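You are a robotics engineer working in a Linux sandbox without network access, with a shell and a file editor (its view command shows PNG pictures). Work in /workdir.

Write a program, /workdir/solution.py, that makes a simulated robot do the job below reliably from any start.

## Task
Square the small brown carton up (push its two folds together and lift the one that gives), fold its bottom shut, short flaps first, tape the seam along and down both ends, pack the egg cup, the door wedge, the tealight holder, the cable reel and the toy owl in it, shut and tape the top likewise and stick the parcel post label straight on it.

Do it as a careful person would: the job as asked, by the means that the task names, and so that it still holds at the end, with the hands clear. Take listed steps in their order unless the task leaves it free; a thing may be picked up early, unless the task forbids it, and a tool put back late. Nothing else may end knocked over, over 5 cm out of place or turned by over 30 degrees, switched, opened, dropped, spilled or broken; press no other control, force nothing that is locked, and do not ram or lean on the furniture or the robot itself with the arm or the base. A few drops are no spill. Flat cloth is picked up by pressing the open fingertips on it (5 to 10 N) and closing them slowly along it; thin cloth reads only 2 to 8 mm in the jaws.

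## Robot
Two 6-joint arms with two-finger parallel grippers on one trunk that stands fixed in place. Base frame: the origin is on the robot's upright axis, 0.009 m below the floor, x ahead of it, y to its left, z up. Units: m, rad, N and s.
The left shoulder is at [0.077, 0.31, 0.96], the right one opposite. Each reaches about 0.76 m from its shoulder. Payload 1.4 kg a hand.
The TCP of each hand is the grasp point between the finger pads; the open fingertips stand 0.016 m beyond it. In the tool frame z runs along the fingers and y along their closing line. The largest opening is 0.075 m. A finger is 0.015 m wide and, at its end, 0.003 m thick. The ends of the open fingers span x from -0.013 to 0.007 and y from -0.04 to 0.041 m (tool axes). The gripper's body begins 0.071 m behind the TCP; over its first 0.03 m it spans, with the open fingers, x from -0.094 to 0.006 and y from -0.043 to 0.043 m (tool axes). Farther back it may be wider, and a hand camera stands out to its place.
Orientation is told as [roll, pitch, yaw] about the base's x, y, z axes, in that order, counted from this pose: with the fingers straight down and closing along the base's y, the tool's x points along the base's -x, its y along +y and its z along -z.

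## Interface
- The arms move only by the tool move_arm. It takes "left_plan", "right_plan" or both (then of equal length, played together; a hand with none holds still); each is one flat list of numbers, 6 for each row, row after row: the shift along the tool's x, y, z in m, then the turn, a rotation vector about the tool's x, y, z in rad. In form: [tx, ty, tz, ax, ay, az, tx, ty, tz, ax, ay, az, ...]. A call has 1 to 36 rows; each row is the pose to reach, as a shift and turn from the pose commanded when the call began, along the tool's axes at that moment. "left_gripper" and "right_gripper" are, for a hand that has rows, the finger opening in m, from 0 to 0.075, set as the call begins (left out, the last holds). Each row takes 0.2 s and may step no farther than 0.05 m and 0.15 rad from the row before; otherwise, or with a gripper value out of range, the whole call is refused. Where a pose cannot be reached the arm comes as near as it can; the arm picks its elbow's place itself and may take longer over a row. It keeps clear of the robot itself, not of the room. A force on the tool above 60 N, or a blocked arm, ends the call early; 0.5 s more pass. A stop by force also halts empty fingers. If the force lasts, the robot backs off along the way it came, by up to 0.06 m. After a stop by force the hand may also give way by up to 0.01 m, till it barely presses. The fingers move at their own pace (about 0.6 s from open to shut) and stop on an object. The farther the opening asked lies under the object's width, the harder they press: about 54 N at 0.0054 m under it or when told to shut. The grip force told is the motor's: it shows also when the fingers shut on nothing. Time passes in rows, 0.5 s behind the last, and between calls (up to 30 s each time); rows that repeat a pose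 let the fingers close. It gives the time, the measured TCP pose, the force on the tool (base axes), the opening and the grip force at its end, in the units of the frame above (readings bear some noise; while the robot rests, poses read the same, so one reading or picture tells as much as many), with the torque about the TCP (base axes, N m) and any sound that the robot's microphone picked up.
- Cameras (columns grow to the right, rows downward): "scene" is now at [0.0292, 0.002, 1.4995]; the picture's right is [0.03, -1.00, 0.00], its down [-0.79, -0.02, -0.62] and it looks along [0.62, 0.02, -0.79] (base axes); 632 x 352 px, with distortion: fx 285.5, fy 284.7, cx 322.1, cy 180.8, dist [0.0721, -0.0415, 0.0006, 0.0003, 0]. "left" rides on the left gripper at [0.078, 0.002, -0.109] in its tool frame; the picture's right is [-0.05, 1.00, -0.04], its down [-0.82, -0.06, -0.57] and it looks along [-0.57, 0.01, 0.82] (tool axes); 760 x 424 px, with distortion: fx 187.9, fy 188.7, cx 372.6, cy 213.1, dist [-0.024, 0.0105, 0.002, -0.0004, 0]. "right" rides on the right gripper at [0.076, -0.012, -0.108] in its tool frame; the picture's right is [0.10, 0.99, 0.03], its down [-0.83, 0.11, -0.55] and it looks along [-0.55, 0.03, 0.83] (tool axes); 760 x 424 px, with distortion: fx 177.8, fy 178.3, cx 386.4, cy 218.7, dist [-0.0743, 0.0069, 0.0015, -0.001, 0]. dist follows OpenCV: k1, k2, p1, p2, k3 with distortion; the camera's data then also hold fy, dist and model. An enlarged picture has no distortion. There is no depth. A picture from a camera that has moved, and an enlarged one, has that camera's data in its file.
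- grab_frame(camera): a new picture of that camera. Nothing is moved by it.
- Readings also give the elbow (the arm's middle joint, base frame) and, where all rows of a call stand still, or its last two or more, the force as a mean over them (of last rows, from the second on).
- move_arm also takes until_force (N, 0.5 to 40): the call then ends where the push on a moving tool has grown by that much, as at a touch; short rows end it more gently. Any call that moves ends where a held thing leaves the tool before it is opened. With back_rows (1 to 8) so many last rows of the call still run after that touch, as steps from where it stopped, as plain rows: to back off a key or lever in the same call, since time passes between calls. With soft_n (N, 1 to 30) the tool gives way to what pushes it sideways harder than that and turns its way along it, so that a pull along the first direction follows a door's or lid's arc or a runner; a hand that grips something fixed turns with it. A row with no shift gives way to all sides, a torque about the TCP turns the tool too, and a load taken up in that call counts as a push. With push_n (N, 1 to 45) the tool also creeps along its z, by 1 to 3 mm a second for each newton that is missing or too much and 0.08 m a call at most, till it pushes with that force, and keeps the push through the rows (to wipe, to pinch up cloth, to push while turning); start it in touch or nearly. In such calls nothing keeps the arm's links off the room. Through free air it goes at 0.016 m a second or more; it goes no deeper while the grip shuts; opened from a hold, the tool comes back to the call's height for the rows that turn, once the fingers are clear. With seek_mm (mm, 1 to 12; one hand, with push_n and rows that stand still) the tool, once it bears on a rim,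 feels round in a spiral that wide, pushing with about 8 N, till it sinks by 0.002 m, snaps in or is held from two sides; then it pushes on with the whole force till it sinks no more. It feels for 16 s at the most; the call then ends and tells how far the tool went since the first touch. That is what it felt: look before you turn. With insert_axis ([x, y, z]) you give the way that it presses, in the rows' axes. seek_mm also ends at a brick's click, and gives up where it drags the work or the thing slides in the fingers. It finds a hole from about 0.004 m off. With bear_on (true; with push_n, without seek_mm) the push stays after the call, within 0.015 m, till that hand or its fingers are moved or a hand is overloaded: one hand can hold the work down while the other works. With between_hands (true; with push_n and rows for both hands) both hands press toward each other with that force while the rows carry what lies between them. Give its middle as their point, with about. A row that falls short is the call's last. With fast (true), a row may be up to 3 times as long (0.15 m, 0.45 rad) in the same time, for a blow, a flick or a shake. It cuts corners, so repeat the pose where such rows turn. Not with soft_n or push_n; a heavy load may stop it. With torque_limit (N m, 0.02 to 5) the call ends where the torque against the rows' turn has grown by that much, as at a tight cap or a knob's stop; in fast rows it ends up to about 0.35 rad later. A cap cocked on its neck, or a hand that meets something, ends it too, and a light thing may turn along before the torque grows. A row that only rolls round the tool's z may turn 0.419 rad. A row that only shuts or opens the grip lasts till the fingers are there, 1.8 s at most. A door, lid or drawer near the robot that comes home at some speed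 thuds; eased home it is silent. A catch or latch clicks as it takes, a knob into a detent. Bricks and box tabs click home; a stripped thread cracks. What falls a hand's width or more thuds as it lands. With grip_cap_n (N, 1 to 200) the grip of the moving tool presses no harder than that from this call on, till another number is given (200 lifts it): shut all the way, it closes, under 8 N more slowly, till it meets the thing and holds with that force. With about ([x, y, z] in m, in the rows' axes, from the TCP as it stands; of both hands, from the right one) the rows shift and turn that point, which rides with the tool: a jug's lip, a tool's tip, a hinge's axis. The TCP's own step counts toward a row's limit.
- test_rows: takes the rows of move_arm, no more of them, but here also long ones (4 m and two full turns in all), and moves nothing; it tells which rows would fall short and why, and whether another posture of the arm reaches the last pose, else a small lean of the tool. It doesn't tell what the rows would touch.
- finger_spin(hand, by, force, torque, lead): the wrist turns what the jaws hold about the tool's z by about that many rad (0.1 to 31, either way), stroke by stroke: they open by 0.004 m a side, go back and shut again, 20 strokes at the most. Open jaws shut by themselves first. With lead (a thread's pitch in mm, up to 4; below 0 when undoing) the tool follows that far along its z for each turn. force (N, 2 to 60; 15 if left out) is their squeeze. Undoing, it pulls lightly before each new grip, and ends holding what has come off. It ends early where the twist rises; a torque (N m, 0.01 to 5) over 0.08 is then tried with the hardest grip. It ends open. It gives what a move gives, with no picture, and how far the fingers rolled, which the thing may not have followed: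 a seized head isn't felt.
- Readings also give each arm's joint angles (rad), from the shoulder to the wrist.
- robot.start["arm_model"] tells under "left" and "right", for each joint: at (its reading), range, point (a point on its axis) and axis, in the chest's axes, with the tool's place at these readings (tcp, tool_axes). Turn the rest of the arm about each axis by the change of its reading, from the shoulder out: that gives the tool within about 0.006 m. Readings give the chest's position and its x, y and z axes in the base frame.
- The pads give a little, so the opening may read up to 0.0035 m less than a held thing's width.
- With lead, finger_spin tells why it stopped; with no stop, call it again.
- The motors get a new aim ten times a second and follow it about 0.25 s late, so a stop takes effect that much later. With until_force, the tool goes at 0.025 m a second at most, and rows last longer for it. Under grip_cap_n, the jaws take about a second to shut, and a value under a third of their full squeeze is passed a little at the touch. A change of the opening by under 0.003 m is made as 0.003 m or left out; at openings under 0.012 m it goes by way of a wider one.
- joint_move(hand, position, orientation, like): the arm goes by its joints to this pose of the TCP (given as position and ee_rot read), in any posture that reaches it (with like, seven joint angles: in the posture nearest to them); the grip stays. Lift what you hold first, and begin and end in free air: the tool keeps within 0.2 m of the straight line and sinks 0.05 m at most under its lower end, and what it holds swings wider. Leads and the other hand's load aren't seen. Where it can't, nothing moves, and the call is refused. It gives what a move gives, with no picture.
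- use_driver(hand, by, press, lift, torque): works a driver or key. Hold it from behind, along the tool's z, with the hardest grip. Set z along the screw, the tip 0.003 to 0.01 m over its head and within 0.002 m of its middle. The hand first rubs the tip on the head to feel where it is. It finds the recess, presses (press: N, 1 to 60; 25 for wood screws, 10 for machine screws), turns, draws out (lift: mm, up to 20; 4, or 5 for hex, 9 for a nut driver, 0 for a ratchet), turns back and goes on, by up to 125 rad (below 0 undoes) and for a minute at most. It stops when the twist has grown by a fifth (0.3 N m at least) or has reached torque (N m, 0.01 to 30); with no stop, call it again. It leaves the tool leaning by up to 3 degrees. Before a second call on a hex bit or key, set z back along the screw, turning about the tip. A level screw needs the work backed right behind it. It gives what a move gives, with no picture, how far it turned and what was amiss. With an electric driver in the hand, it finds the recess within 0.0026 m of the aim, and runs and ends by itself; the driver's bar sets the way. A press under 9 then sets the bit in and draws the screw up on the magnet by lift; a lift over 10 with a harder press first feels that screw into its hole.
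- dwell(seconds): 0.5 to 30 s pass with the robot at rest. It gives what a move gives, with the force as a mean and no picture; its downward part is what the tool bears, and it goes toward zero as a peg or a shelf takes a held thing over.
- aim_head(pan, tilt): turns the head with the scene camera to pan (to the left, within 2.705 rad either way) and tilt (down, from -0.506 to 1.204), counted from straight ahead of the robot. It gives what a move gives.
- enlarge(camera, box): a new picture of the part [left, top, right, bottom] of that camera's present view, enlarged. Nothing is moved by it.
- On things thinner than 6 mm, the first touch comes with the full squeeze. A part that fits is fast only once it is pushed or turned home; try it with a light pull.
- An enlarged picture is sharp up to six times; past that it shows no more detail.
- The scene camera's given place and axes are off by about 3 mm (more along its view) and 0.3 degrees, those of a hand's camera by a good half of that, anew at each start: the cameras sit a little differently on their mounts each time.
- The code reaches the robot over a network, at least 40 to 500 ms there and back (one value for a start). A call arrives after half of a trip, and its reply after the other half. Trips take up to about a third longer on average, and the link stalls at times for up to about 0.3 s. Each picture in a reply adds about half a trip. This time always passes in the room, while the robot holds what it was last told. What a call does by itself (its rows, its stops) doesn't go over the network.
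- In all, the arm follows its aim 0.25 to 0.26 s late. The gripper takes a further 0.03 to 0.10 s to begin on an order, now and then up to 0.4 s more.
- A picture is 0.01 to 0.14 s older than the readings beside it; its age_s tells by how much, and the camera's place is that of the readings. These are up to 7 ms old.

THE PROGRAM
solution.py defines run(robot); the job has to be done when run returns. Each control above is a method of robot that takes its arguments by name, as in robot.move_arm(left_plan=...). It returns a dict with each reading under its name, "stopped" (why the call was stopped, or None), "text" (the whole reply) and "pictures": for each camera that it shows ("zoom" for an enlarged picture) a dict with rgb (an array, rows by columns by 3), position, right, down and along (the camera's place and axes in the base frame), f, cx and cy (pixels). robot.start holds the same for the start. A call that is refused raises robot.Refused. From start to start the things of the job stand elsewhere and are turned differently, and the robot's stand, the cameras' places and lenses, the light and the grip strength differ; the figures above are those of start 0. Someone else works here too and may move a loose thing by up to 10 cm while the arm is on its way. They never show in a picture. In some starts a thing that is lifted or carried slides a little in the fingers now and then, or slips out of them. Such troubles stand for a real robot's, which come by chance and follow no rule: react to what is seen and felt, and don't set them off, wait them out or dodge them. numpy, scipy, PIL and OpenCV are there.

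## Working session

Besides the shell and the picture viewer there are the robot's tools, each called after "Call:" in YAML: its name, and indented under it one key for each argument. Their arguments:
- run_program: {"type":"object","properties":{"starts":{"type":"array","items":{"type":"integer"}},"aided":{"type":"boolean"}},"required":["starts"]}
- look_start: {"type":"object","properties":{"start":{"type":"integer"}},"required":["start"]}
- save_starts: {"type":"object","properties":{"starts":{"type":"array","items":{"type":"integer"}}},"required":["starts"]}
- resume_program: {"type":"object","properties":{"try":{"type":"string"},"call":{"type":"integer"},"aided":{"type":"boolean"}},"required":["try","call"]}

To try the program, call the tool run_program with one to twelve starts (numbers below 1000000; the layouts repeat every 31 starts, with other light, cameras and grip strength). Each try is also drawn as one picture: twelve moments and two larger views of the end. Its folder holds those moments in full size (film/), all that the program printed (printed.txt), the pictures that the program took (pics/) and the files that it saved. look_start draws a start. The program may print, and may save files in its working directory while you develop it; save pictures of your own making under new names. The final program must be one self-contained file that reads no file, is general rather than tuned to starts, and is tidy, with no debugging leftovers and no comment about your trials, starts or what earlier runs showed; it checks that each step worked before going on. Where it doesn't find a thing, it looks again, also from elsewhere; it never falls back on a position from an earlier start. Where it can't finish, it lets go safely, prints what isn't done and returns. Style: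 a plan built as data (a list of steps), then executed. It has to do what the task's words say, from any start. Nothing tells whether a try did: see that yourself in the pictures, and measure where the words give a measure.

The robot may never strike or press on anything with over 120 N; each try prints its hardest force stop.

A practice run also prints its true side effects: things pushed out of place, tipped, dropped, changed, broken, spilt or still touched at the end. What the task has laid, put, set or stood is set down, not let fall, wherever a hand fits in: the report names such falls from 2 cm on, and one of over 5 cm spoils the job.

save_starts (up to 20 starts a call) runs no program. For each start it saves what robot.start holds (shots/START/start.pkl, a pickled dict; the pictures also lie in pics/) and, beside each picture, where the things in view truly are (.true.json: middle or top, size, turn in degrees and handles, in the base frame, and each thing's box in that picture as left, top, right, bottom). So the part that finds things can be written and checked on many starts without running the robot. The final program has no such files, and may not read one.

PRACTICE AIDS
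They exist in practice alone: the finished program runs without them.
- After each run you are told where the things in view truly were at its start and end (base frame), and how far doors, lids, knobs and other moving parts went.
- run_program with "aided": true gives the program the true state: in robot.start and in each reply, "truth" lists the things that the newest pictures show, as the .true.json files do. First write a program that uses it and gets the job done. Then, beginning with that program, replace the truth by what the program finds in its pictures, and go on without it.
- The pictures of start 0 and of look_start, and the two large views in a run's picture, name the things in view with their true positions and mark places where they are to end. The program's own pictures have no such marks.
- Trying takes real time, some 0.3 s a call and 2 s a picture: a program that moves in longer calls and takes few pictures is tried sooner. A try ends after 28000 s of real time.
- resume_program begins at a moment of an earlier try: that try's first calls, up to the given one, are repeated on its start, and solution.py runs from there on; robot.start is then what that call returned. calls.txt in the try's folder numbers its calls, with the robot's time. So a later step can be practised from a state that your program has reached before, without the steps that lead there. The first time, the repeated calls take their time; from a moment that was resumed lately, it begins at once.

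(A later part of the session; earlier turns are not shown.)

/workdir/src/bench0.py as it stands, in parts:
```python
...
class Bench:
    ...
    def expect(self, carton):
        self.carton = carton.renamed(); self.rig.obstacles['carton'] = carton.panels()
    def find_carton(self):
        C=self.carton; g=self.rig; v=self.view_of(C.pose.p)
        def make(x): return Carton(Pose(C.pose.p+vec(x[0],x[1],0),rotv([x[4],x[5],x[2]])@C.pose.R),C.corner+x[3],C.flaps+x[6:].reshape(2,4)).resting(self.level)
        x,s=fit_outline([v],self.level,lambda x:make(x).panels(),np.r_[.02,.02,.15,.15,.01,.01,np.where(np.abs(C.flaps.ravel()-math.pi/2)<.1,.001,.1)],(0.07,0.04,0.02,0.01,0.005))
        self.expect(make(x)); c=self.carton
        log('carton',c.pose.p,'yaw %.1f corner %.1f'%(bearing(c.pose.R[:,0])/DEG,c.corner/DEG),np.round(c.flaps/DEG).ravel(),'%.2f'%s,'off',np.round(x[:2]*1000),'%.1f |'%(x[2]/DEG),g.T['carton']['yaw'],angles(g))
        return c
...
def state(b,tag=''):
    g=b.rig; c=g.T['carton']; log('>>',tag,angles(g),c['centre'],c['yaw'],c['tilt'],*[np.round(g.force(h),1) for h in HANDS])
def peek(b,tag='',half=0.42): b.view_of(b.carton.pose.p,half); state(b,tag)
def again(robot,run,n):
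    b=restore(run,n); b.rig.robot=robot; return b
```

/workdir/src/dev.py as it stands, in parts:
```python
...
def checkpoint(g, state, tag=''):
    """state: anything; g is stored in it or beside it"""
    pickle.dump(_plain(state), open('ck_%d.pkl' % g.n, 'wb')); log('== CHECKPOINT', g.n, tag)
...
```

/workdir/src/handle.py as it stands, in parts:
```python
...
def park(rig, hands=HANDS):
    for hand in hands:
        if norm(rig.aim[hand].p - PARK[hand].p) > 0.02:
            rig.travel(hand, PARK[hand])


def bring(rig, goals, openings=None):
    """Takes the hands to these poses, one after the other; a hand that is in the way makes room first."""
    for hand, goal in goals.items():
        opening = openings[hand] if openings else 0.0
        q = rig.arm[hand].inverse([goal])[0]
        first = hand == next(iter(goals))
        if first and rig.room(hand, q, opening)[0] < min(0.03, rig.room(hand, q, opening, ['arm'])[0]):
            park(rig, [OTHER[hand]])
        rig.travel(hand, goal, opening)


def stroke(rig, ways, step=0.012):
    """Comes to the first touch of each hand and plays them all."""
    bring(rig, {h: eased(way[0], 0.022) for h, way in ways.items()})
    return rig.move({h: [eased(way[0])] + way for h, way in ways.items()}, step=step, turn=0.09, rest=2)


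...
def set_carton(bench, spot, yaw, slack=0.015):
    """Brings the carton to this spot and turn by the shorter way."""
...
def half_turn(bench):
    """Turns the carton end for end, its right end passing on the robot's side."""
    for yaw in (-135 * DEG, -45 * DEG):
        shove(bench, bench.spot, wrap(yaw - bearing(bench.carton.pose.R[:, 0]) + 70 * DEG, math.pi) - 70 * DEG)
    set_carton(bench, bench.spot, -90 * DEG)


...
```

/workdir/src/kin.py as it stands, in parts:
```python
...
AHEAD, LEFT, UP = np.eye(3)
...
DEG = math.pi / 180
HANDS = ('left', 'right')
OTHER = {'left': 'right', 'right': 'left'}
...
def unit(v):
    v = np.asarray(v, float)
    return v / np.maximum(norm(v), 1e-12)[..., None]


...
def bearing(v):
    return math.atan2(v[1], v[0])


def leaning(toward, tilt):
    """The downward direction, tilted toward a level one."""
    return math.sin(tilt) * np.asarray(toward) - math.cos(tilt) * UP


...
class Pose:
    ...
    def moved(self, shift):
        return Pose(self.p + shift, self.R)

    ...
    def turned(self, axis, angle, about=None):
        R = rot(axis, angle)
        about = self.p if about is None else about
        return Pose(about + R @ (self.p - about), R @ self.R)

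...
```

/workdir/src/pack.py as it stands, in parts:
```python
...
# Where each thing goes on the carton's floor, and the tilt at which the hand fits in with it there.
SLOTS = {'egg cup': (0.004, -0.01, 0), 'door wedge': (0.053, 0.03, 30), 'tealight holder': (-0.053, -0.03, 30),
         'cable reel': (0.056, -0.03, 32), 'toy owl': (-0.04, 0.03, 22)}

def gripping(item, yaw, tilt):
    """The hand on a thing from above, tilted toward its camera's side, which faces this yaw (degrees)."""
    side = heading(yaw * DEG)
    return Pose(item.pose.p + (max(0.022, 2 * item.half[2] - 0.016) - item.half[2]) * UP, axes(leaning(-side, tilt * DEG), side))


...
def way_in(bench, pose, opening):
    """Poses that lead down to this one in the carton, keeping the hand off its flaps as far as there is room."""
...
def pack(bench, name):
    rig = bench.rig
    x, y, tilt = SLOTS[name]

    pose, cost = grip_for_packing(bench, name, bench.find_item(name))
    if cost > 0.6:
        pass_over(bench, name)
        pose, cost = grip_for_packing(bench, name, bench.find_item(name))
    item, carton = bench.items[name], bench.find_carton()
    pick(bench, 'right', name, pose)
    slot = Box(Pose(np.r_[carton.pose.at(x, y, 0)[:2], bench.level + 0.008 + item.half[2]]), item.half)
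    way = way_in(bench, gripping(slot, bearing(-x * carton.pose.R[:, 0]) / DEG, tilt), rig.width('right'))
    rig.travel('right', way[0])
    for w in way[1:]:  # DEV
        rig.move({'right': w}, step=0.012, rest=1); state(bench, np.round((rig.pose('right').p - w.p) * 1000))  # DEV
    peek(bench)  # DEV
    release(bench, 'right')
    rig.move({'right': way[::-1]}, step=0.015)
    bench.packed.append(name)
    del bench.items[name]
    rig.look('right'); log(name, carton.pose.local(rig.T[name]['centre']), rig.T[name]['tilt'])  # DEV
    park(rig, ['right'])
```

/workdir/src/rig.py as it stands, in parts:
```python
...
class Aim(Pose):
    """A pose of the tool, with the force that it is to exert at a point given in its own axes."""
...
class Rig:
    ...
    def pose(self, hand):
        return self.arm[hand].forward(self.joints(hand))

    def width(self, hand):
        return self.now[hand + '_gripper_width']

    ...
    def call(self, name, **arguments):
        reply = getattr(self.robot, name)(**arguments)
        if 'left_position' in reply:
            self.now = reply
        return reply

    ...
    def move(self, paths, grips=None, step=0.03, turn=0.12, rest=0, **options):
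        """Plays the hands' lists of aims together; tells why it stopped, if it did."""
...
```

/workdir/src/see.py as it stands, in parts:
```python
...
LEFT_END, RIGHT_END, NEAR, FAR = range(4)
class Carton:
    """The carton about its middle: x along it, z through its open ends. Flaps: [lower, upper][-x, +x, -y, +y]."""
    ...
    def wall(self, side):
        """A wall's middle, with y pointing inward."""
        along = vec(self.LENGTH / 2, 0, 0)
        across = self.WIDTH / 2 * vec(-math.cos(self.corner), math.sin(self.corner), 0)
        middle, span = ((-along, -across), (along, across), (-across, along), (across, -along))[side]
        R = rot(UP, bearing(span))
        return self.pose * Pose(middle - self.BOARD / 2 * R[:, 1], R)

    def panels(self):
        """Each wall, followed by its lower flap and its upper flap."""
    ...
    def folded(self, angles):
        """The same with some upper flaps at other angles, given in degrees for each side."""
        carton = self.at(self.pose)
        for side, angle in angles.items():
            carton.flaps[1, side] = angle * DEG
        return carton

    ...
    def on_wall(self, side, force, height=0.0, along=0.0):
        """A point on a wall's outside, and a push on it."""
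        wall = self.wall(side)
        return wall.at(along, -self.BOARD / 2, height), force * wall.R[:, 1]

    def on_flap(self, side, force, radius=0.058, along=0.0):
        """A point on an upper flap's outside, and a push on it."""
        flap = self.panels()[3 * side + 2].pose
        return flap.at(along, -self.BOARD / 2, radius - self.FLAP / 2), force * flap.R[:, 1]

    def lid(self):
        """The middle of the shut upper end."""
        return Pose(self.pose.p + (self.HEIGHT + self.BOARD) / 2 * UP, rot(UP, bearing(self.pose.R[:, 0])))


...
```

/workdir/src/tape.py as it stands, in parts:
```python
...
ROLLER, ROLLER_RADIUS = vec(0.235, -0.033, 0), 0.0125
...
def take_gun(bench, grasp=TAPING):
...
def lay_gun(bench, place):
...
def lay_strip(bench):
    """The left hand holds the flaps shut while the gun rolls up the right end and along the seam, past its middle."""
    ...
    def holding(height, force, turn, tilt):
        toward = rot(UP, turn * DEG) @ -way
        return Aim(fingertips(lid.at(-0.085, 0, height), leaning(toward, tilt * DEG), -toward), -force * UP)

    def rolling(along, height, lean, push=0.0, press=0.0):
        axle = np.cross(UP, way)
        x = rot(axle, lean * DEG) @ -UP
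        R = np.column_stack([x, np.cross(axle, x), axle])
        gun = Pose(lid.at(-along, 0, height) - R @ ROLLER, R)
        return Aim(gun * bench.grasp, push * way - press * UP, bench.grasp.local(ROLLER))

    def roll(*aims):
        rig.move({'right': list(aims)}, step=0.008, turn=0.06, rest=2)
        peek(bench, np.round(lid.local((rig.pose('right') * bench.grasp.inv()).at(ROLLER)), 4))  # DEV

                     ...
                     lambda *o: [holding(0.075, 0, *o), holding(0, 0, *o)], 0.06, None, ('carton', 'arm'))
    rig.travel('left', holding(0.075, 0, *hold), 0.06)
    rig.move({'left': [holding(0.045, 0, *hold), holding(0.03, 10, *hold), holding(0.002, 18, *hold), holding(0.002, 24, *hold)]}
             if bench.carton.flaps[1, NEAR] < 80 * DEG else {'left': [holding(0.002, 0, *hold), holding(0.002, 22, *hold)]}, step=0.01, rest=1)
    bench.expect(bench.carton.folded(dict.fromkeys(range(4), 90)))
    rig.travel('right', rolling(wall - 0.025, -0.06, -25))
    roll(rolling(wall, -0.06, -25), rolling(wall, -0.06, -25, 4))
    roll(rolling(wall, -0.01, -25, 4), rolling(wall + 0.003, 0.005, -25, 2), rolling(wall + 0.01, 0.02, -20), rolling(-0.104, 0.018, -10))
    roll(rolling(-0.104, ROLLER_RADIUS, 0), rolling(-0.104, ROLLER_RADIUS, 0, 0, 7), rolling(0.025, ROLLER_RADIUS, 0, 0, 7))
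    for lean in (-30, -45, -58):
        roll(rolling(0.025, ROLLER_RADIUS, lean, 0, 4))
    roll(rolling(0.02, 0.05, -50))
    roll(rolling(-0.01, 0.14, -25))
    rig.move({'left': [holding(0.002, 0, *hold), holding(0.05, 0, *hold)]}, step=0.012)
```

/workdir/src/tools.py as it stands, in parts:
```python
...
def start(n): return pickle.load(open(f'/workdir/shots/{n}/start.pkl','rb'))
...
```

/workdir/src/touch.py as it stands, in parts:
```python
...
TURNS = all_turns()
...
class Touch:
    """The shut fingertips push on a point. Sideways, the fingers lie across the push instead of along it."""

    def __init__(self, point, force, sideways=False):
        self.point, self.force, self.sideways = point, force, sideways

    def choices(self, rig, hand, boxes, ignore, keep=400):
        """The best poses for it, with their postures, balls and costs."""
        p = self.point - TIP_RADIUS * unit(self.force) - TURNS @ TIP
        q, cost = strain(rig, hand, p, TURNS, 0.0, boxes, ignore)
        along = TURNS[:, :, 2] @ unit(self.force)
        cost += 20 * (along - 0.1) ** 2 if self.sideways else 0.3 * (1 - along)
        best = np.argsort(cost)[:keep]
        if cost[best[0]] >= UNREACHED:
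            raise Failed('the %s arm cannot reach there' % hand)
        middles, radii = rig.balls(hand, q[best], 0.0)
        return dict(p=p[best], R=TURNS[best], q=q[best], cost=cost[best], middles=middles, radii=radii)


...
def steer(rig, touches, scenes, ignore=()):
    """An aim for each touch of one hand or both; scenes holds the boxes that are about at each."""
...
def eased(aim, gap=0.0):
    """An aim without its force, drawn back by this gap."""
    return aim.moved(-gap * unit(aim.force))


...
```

```bash
cd /workdir && ./lg | grep -v 'choose right\|way in' | sed 's/array//g' | cut -c1-130; ALL=1 ./zs - 6 264
```

```text
runs/044_start6
steer {'left': ([0., 0., 0., 0., 0., 0.]), 'right': ([0. , 0. , 0.1, 0.1, 0.1, 0.1])}
>> (1, [([ -5., 1., -11.]), ([-0., 2., -4.])]) [0.491, -0.201, 0.872] 93.0 81 [-0.1 -7.1 -0.6] [-1.3 6.9 0.8]
>> (2, [([ -3., 1., -10.]), ([ 1., 2., -1.])]) [0.489, -0.23, 0.846] 93.0 50 [ 0.4 -8.4 0.4] [-0.5 8.1 -0.7]
>> (3, [([-4., 1., -0.]), ([1., 3., 2.])]) [0.441, -0.255, 0.82] 93.0 12 [ 0.3 -8.3 0.2] [-1.5 7.4 0.4]
>> (4, [([-5., 1., -4.]), ([2., 4., 6.])]) [0.448, -0.267, 0.78] 93.0 11 [ 0.9 -8.8 1.5] [-1.1 7.1 0.2]
>> (5, [([-2., -0., 6.]), ([1., 2., 5.])]) [0.435, -0.271, 0.747] 93.0 0 [ 0.7 -8.7 0.8] [-1.2 8. -0. ]
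carton [ 0.4346 -0.2703 0.8238] yaw -87.5 corner 90.9 [-1. 1. 1. 1. 90. 90. 90. 90.] 0.86 off [-8. -0.] 1.2 | 92.0
== CHECKPOINT 285 lying
choose left (25, 60, 50, -1) 1113.39 [ 1.1 0. 0. 0. 1000. 1.3 1000. 1000. ]
>> 0.0031 [0.291, -0.322, 0.796] 93.0 78 [-0.6 -0.1 -0.5] [ 0.3 -0.1 -0.3]
carton [ 0.362 -0.3169 0.7981] yaw -87.0 corner 89.2 [90. 90. 90. 90. 0. 1. 1. -3.] 0.94 off [-18. 3.] 0.4 | 93.0
== CHECKPOINT 298 over
choose left (165, 30, 120) 0.10 [0. 0. 0. 0.]
pick left egg cup 0.0452 0.048 [ 0.0006 -0.0005 0.0032]
carton [ 0.3619 -0.3167 0.7983] yaw -87.1 corner 89.3 [90. 90. 90. 90. -0. 1. 1. -3.] 0.86 off [-0. 0.] -0.0 | 93.0
pick right egg cup 0.045 0.048 [0.0038 0.001 0.0055]
>> [1. 1. 1.] [0.286, -0.322, 0.797] 93.0 90 [-0.3 -0.1 0.3] [ 0.1 -0.3 -0.2]
>> [1. 0. 4.] [0.286, -0.322, 0.797] 93.0 90 [-0.3 -0.1 0.3] [ 0.2 0.2 -2.1]
>> [ 1. -0. 3.] [0.286, -0.322, 0.797] 93.0 90 [-0.3 -0.1 0.3] [ 0.2 0.4 -2.7]
>> [3. 1. 3.] [0.286, -0.322, 0.797] 93.0 90 [-0.3 -0.1 0.3] [ 0.1 -0.3 -0.7]
>> [ 2. -0. 4.] [0.286, -0.322, 0.797] 93.0 90 [-0.3 -0.1 0.3] [ 0.2 0.3 -2.4]
>> [ 4. -1. 4.] [0.286, -0.322, 0.797] 93.0 90 [-0.3 -0.1 0.3] [ 0.2 0.6 -3.5]
>> [0.286, -0.322, 0.797] 93.0 90 [-0.3 -0.1 0.3] [ 0.2 0.6 -3.5]
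egg cup [ 0.0028 -0.0092 -0.0263] 1
== CHECKPOINT 330 egg cup
choose left (np.float64(-164.0), 30, 120) 0.10 [0. 0. 0. 0.]
pick left door wedge 0.0338 0.034 [0.0009 0.0004 0.0033]
carton [ 0.3618 -0.3166 0.7984] yaw -87.0 corner 89.3 [90. 90. 90. 90. 0. 1. 1. -3.] 0.93 off [-0. 0.] 0.0 | 93.0
pick right door wedge 0.0338 0.034 [0.001 0.0021 0.0033]
>> [1. 1. 4.] [0.286, -0.322, 0.797] 93.0 90 [-0.3 -0.1 0. ] [ 0.4 -0.8 -1.7]
>> [ 1. 2. -0.] [0.286, -0.322, 0.797] 93.0 90 [-0.3 -0.1 0. ] [ 0.3 -0.9 -2.3]
>> [0. 1. 4.] [0.286, -0.322, 0.797] 93.0 90 [-0.3 -0.1 0. ] [ 0.4 -0.7 -2. ]
>> [1. 0. 3.] [0.286, -0.322, 0.797] 93.0 90 [-0.3 -0.1 0. ] [ 0.4 -0.5 -1.5]
>> [-4. 1. 1.] [0.286, -0.322, 0.797] 93.0 90 [-0.3 -0.1 0. ] [ 0.4 -0.3 -0.2]
>> [ 3. -2. 7.] [0.29, -0.316, 0.797] 91.0 90 [-0.3 -0.1 0. ] [ 0.3 -0.2 -1.7]
>> [0.29, -0.316, 0.797] 91.0 90 [-0.3 -0.1 0. ] [ 0.3 -0.2 -1.7]
door wedge [ 0.0569 0.0301 -0.0269] 3
== CHECKPOINT 362 door wedge
choose left (135, 30, 120) 0.10 [0. 0. 0. 0.]
pick left tealight holder 0.053 0.058 [0.0027 0.0006 0.0037]
carton [ 0.3682 -0.3146 0.7983] yaw -88.1 corner 89.3 [90. 90. 90. 90. -0. 0. 1. -4.] 0.92 off [6. 2.] -1.1 | 92.0
pick right tealight holder 0.053 0.058 [0.0012 0.0005 0.0028]
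>> [ 2. -1. 3.] [0.292, -0.318, 0.797] 92.0 90 [-0.2 -0.4 0.4] [ 0.2 0.6 -0.8]
>> [ 2. -3. 4.] [0.292, -0.318, 0.797] 92.0 90 [-0.2 -0.4 0.4] [ 0.4 1.4 -3.1]
>> [ 2. -2. 3.] [0.292, -0.318, 0.797] 92.0 90 [-0.2 -0.4 0.4] [ 0.3 0.7 -1.1]
>> [ 1. -1. 3.] [0.292, -0.318, 0.797] 92.0 90 [-0.2 -0.4 0.4] [ 0.4 0.6 -0.7]
>> [ 0. 1. -2.] [0.286, -0.32, 0.797] 95.0 90 [-0.2 -0.4 0.4] [ 0.3 -0.5 1.6]
>> [2. 0. 5.] [0.286, -0.32, 0.797] 95.0 90 [-0.2 -0.4 0.4] [ 0.7 0.6 -2.4]
>> [0.286, -0.32, 0.797] 95.0 90 [-0.2 -0.4 0.4] [ 0.7 0.6 -2.4]
tealight holder [-0.0549 -0.0366 -0.0269] 2
== CHECKPOINT 395 tealight holder
choose left (105, 30, 120) 0.10 [0. 0. 0. 0.]
pick left cable reel 0.0468 0.048 [ 0.0027 -0.0004 0.0055]
carton [ 0.3523 -0.3115 0.7983] yaw -84.0 corner 89.2 [90. 90. 90. 90. -2. 0. 0. -4.] 0.94 off [-16. 3.] 4.2 | 96.0
pick right cable reel 0.0465 0.048 [0.0019 0.0012 0.0026]
>> [1. 1. 2.] [0.277, -0.321, 0.797] 96.0 90 [-0.3 -0.2 -1.1] [ 0.3 -0.6 -1. ]
>> [1. 1. 3.] [0.277, -0.321, 0.797] 96.0 90 [-0.3 -0.2 -1.1] [ 0.4 -1. -2.6]
>> [ 2. -2. 3.] [0.277, -0.321, 0.797] 96.0 90 [-0.3 -0.2 -1.1] [0.2 0.5 1. ]
>> [ 2. -1. 3.] [0.277, -0.321, 0.797] 96.0 90 [-0.3 -0.2 -1.1] [ 0.3 -0.2 -0.5]
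>> [-0. -1. -1.] [0.272, -0.321, 0.797] 95.0 90 [-0.3 -0.2 -1.1] [0.2 0.4 1.3]
>> [ 1. -1. 4.] [0.272, -0.321, 0.797] 95.0 90 [-0.3 -0.2 -1.1] [ 0.6 -0.2 -0.4]
>> [0.272, -0.321, 0.797] 95.0 90 [-0.3 -0.2 -1.1] [ 0.6 -0.2 -0.4]
cable reel [ 0.0591 -0.035 -0.0311] 1
== CHECKPOINT 427 cable reel
choose left (75, 30, 120) 0.10 [0. 0. 0. 0.]
pick left toy owl 0.0411 0.042 [ 0.0025 -0.0006 0.0081]
carton [ 0.3397 -0.3146 0.7984] yaw -86.1 corner 89.3 [90. 90. 90. 90. -2. 0. 0. -4.] 0.91 off [-13. -3.] -2.2 | 94.0
pick right toy owl 0.0411 0.042 [0.0013 0.0001 0.003 ]
>> [ 1. -0. 3.] [0.264, -0.321, 0.797] 94.0 90 [-0.5 -0.2 -3.7] [ 0.3 0.4 -2. ]
>> [-0. -1. -1.] [0.264, -0.321, 0.797] 94.0 90 [-0.5 -0.2 -3.7] [ 0.2 0.3 -0.6]
>> [ 0. -3. 2.] [0.264, -0.321, 0.797] 94.0 90 [-0.5 -0.2 -3.7] [ 0.2 0.9 -3.2]
>> [ 2. -2. 2.] [0.264, -0.321, 0.797] 94.0 90 [-0.5 -0.2 -3.7] [ 0. 0.5 -1.8]
>> [-5. 1. -1.] [0.264, -0.321, 0.797] 94.0 90 [-0.5 -0.2 -3.7] [ 0.2 -0.3 2.9]
>> [ 3. -0. 23.] [0.265, -0.321, 0.797] 94.0 90 [-0.5 -0.2 -3.7] [ 2.8 2. -15.3]
>> [0.265, -0.321, 0.797] 94.0 90 [-0.5 -0.2 -3.7] [ 2.8 2. -15.3]
toy owl [-0.0386 0.0318 -0.0245] 0
== CHECKPOINT 460 toy owl
33
```

View /workdir/tmp/a.png

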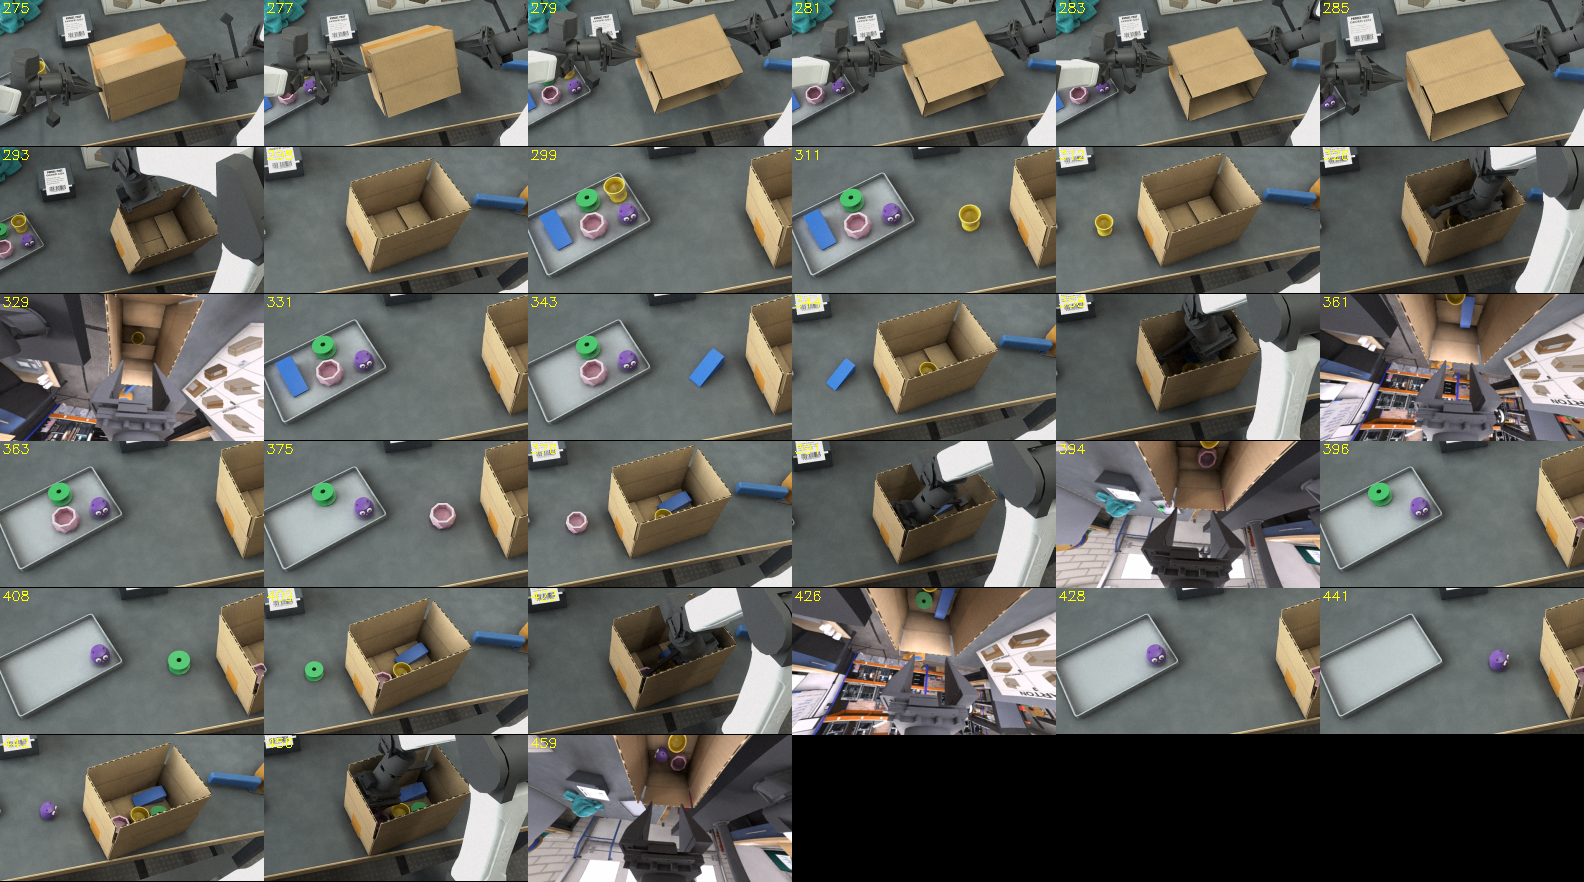

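```bash
cd /workdir
python3 - <<'EOF'
s=open('/workdir/src/touch.py').read()
s=s.replace('''    """The shut fingertips push on a point. Sideways, the fingers lie across the push instead of along it."""

    def __init__(self, point, force, sideways=False):
        self.point, self.force, self.sideways = point, force, sideways''','''    """The shut fingertips push on a point, the fingers about along the push unless their direction is given."""

    def __init__(self, point, force, fingers=None):
        self.point, self.force, self.fingers = point, force, fingers''')
s=s.replace('''        along = TURNS[:, :, 2] @ unit(self.force)
        cost += 20 * (along - 0.1) ** 2 if self.sideways else 0.3 * (1 - along)
''','''        if self.fingers is None:
            cost += 0.3 * (1 - TURNS[:, :, 2] @ unit(self.force))
        else:
            cost += 10 * (1 - TURNS[:, :, 2] @ self.fingers)
''')
open('/workdir/src/touch.py','w').write(s)
s=open('/workdir/src/pack.py').read()
s=s.replace('''SLOTS = {'egg cup': (0.004, -0.01, 0), 'door wedge': (0.053, 0.03, 30), 'tealight holder': (-0.053, -0.03, 30),
         'cable reel': (0.056, -0.03, 32), 'toy owl': (-0.04, 0.03, 22)}''','''SLOTS = {'egg cup': (0.005, -0.008, 0), 'door wedge': (0.053, 0.034, 30), 'tealight holder': (-0.056, -0.034, 32),
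         'cable reel': (0.058, -0.032, 32), 'toy owl': (-0.04, 0.038, 22)}''')
s=s.replace('''    way = way_in(bench, gripping(slot, bearing(-x * carton.pose.R[:, 0]) / DEG, tilt), rig.width('right'))''','''    along = carton.pose.R[:, 0]
    way = way_in(bench, gripping(slot, bearing(-x * along) / DEG, tilt).turned(along, 4.5 * y), rig.width('right'))''')
open('/workdir/src/pack.py','w').write(s)
s=open('/workdir/src/tape.py').read()
a=s.index('    for lean in (-30'); b=s.index("    rig.move({'left': [holding(0.002, 0, *hold), holding(0.05")
s=s[:a]+"    roll(rolling(0.03, 0.03, -5), rolling(0.01, 0.145, -25))\n"+s[b:]
s=s.replace("rolling(0.025, ROLLER_RADIUS, 0, 0, 7)","rolling(0.03, ROLLER_RADIUS, 0, 1, 7)")
open('/workdir/src/tape.py','w').write(s)
EOF
cat > src/fold.py <<'EOF'
from handle import *  # LOCAL

# ---------------------------------------------------------------- folding the flaps


def wait(rig, seconds):
    for _ in range(math.ceil(seconds / 30)):
        rig.call('dwell', seconds=min(seconds, 30))


def lift_off(bench, carton):
    """Takes both hands up and away from the carton, which should now be like this, and looks at it."""
    rig = bench.rig
    rig.move({h: [eased(rig.aim[h]), rig.aim[h].moved(0.07 * UP)] for h in HANDS}, step=0.015)
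    bench.expect(carton)
    park(rig)
    return bench.find_carton()


def crease_short_flap(bench, side):
    """One hand folds a short flap in while the other backs the opposite wall."""
    rig, carton = bench.rig, bench.carton
    angles = np.linspace(carton.flaps[1, side] / DEG, 90, 6)
    cartons = [carton.folded({side: angle}) for angle in angles]
    hand = HANDS[side]
    ways = steer(rig, {hand: [Touch(*c.on_flap(side, min(4, 1 + 2 * k))) for k, c in enumerate(cartons)],
                       OTHER[hand]: [Touch(*carton.on_wall(side ^ 1, 0.3 + min(4, 1 + 2 * k) * math.cos(angle * DEG), 0.03))
                                     for k, angle in enumerate(angles)]}, [c.panels() for c in cartons])
    stroke(rig, ways)
    peek(bench, 'creased')  # DEV
    rig.move({hand: [eased(aim) for aim in ways[hand][:1:-1]] + [eased(ways[hand][2], 0.02)],
              OTHER[hand]: eased(ways[OTHER[hand]][-1], 0.025)}, step=0.015)
    bench.expect(carton.folded({side: 47}))
    bench.find_carton()


def set_short_flaps(bench, peak, seconds):
    """Card springs back, so both short flaps are bent well past level and held there."""
    rig, carton = bench.rig, bench.carton
    cartons = [carton.folded({LEFT_END: angle, RIGHT_END: angle}) for angle in np.linspace(carton.flaps[1, :2].min() / DEG, peak, 7)]
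    ways = steer(rig, {hand: [Touch(*c.on_flap(side, min(4, 1 + 1.5 * k))) for k, c in enumerate(cartons)]
                       for side, hand in enumerate(HANDS)}, [c.panels() for c in cartons])
    stroke(rig, ways)
    peek(bench, 'peak')  # DEV
    wait(rig, seconds)
    state(bench, 'held')  # DEV
    rig.move({h: [eased(aim, 0.004) for aim in ways[h][:1:-1]] for h in HANDS}, step=0.012)
    lift_off(bench, carton.folded({LEFT_END: 90, RIGHT_END: 90}))


def fold_long_flaps(bench):
    """The right hand draws the far flap in by its edge and pins it while the left one folds the near flap."""
    rig, carton = bench.rig, bench.carton
    ahead = carton.lid().R[:, 1]

    def drawing(angle, force):
        bent = carton.folded({FAR: angle})
        share = np.clip((angle - 40) / 40, 0, 1)
        over_edge = bent.on_flap(FAR, 0, Carton.FLAP, -0.05)[0] + 0.02 * ahead - 0.012 * UP
        return Touch((1 - share) * over_edge + share * bent.on_flap(FAR, 0, 0.055, -0.05)[0],
                     -force * unit((1 - share) * ahead + UP), leaning(ahead, 40 * DEG) if angle < 50 else None)

    angles, forces = (carton.flaps[1, FAR] / DEG, 25, 45, 68, 90), (1, 6, 6, 6, 8)
    drawn = [drawing(*pair) for pair in zip(angles, forces)]
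    scenes = [carton.folded({FAR: 90}).panels()] * len(drawn)
    ways = steer(rig, {'left': [Touch(*carton.on_wall(NEAR, 0.5 - t.force @ ahead, 0.03, 0.02)) for t in drawn], 'right': drawn}, scenes)
    stroke(rig, {h: w[:1] for h, w in ways.items()})
    for k in range(1, 5):  # DEV
        rig.move({h: w[k] for h, w in ways.items()}, step=0.01, rest=1); peek(bench, k)  # DEV
    rig.move({'left': eased(ways['left'][-1], 0.025), 'right': Aim(ways['right'][-1], -20 * UP)}, step=0.012)
    bench.expect(carton.folded({FAR: 90}))
    cartons = [carton.folded({FAR: 90, NEAR: angle}) for angle in np.linspace(carton.flaps[1, NEAR] / DEG, 90, 6)]
    ways = steer(rig, {'left': [Touch(*c.on_flap(NEAR, force, 0.06, -0.02)) for c, force in zip(cartons, (1, 5, 6, 6, 6, 10))]},
                 [c.panels() for c in cartons])
    stroke(rig, {h: w[:1] for h, w in ways.items()})
    for k in range(1, 6):  # DEV
        rig.move({h: w[k] for h, w in ways.items()}, step=0.01, rest=1); peek(bench, k)  # DEV
    wait(rig, 30)
    lift_off(bench, carton.folded({FAR: 52, NEAR: 52}))
EOF
python3 - <<'EOF'
s=open('/workdir/src/handle.py').read()
s=s.replace("first = hand == next(iter(goals))","first = len(goals) == 2 and hand == next(iter(goals))")
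open('/workdir/src/handle.py','w').write(s)
EOF
cat > exp/e16.py <<'EOF'
def run(robot):
    b=again(robot,'044',460); g=b.rig; real=bool(robot.start['truth'])
    set_carton(b,b.spot,-90*DEG)
    crease_short_flap(b,0); crease_short_flap(b,1); set_short_flaps(b,138,90); checkpoint(g,b,'short')
    fold_long_flaps(b); checkpoint(g,b,'long')
    if real and min(g.T[n+' top flap']['now'] for n in ('front','back'))<40: return
    take_gun(b); lay_strip(b); park(g,['left']); lay_gun(b,g.G2); b.find_carton(); checkpoint(g,b,'one')
    half_turn(b)
    take_gun(b); lay_strip(b); park(g,['left']); lay_gun(b,g.G2); b.find_carton(); checkpoint(g,b,'two')
EOF
./mk e16; python3 src/fake.py 044 460 | cut -c1-190
```

```text
steer {'left': array([0., 0., 0., 0.]), 'right': array([0.1, 0.1, 0.1, 0.1])}
steer {'left': array([0.1, 0. , 0. , 0. , 0. , 0.1]), 'right': array([0., 0., 0., 0., 0., 0.])}
steer {'right': array([0.1, 0.1, 0. , 0. , 0. , 0.1]), 'left': array([0., 0., 0., 0., 0., 0.])}
steer {'left': array([0. , 0. , 0. , 0.1, 0.1, 0.2, 0.4]), 'right': array([0. , 0. , 0. , 0.1, 0.1, 0.2, 1.3])}
== CHECKPOINT 487 short
steer {'left': array([0.3, 0.3, 0.3, 0.3, 0.3]), 'right': array([0.1, 0.1, 0.1, 0.1, 0. ])}
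steer {'left': array([0.5, 2.8, 4.8, 4.3, 1.8, 0.6])}
== CHECKPOINT 516 long
choose left (0, 35) 0.10 [0. 0.]
== CHECKPOINT 538 one
steer {'left': array([0. , 0. , 0. , 0.1]), 'right': array([0. , 0. , 0. , 0.1])}
steer {'left': array([0.2, 0. , 0. , 0. , 0.1, 0.1]), 'right': array([0.1, 0.1, 0. , 0. , 0.1, 0.1])}
steer {'left': array([0.1, 0. , 0. , 0. ]), 'right': array([0.2, 0.1, 0.1, 0. ])}
choose left (0, 35) 0.10 [0. 0.]
== CHECKPOINT 573 two
sim 333 s, cpu 12 s
```

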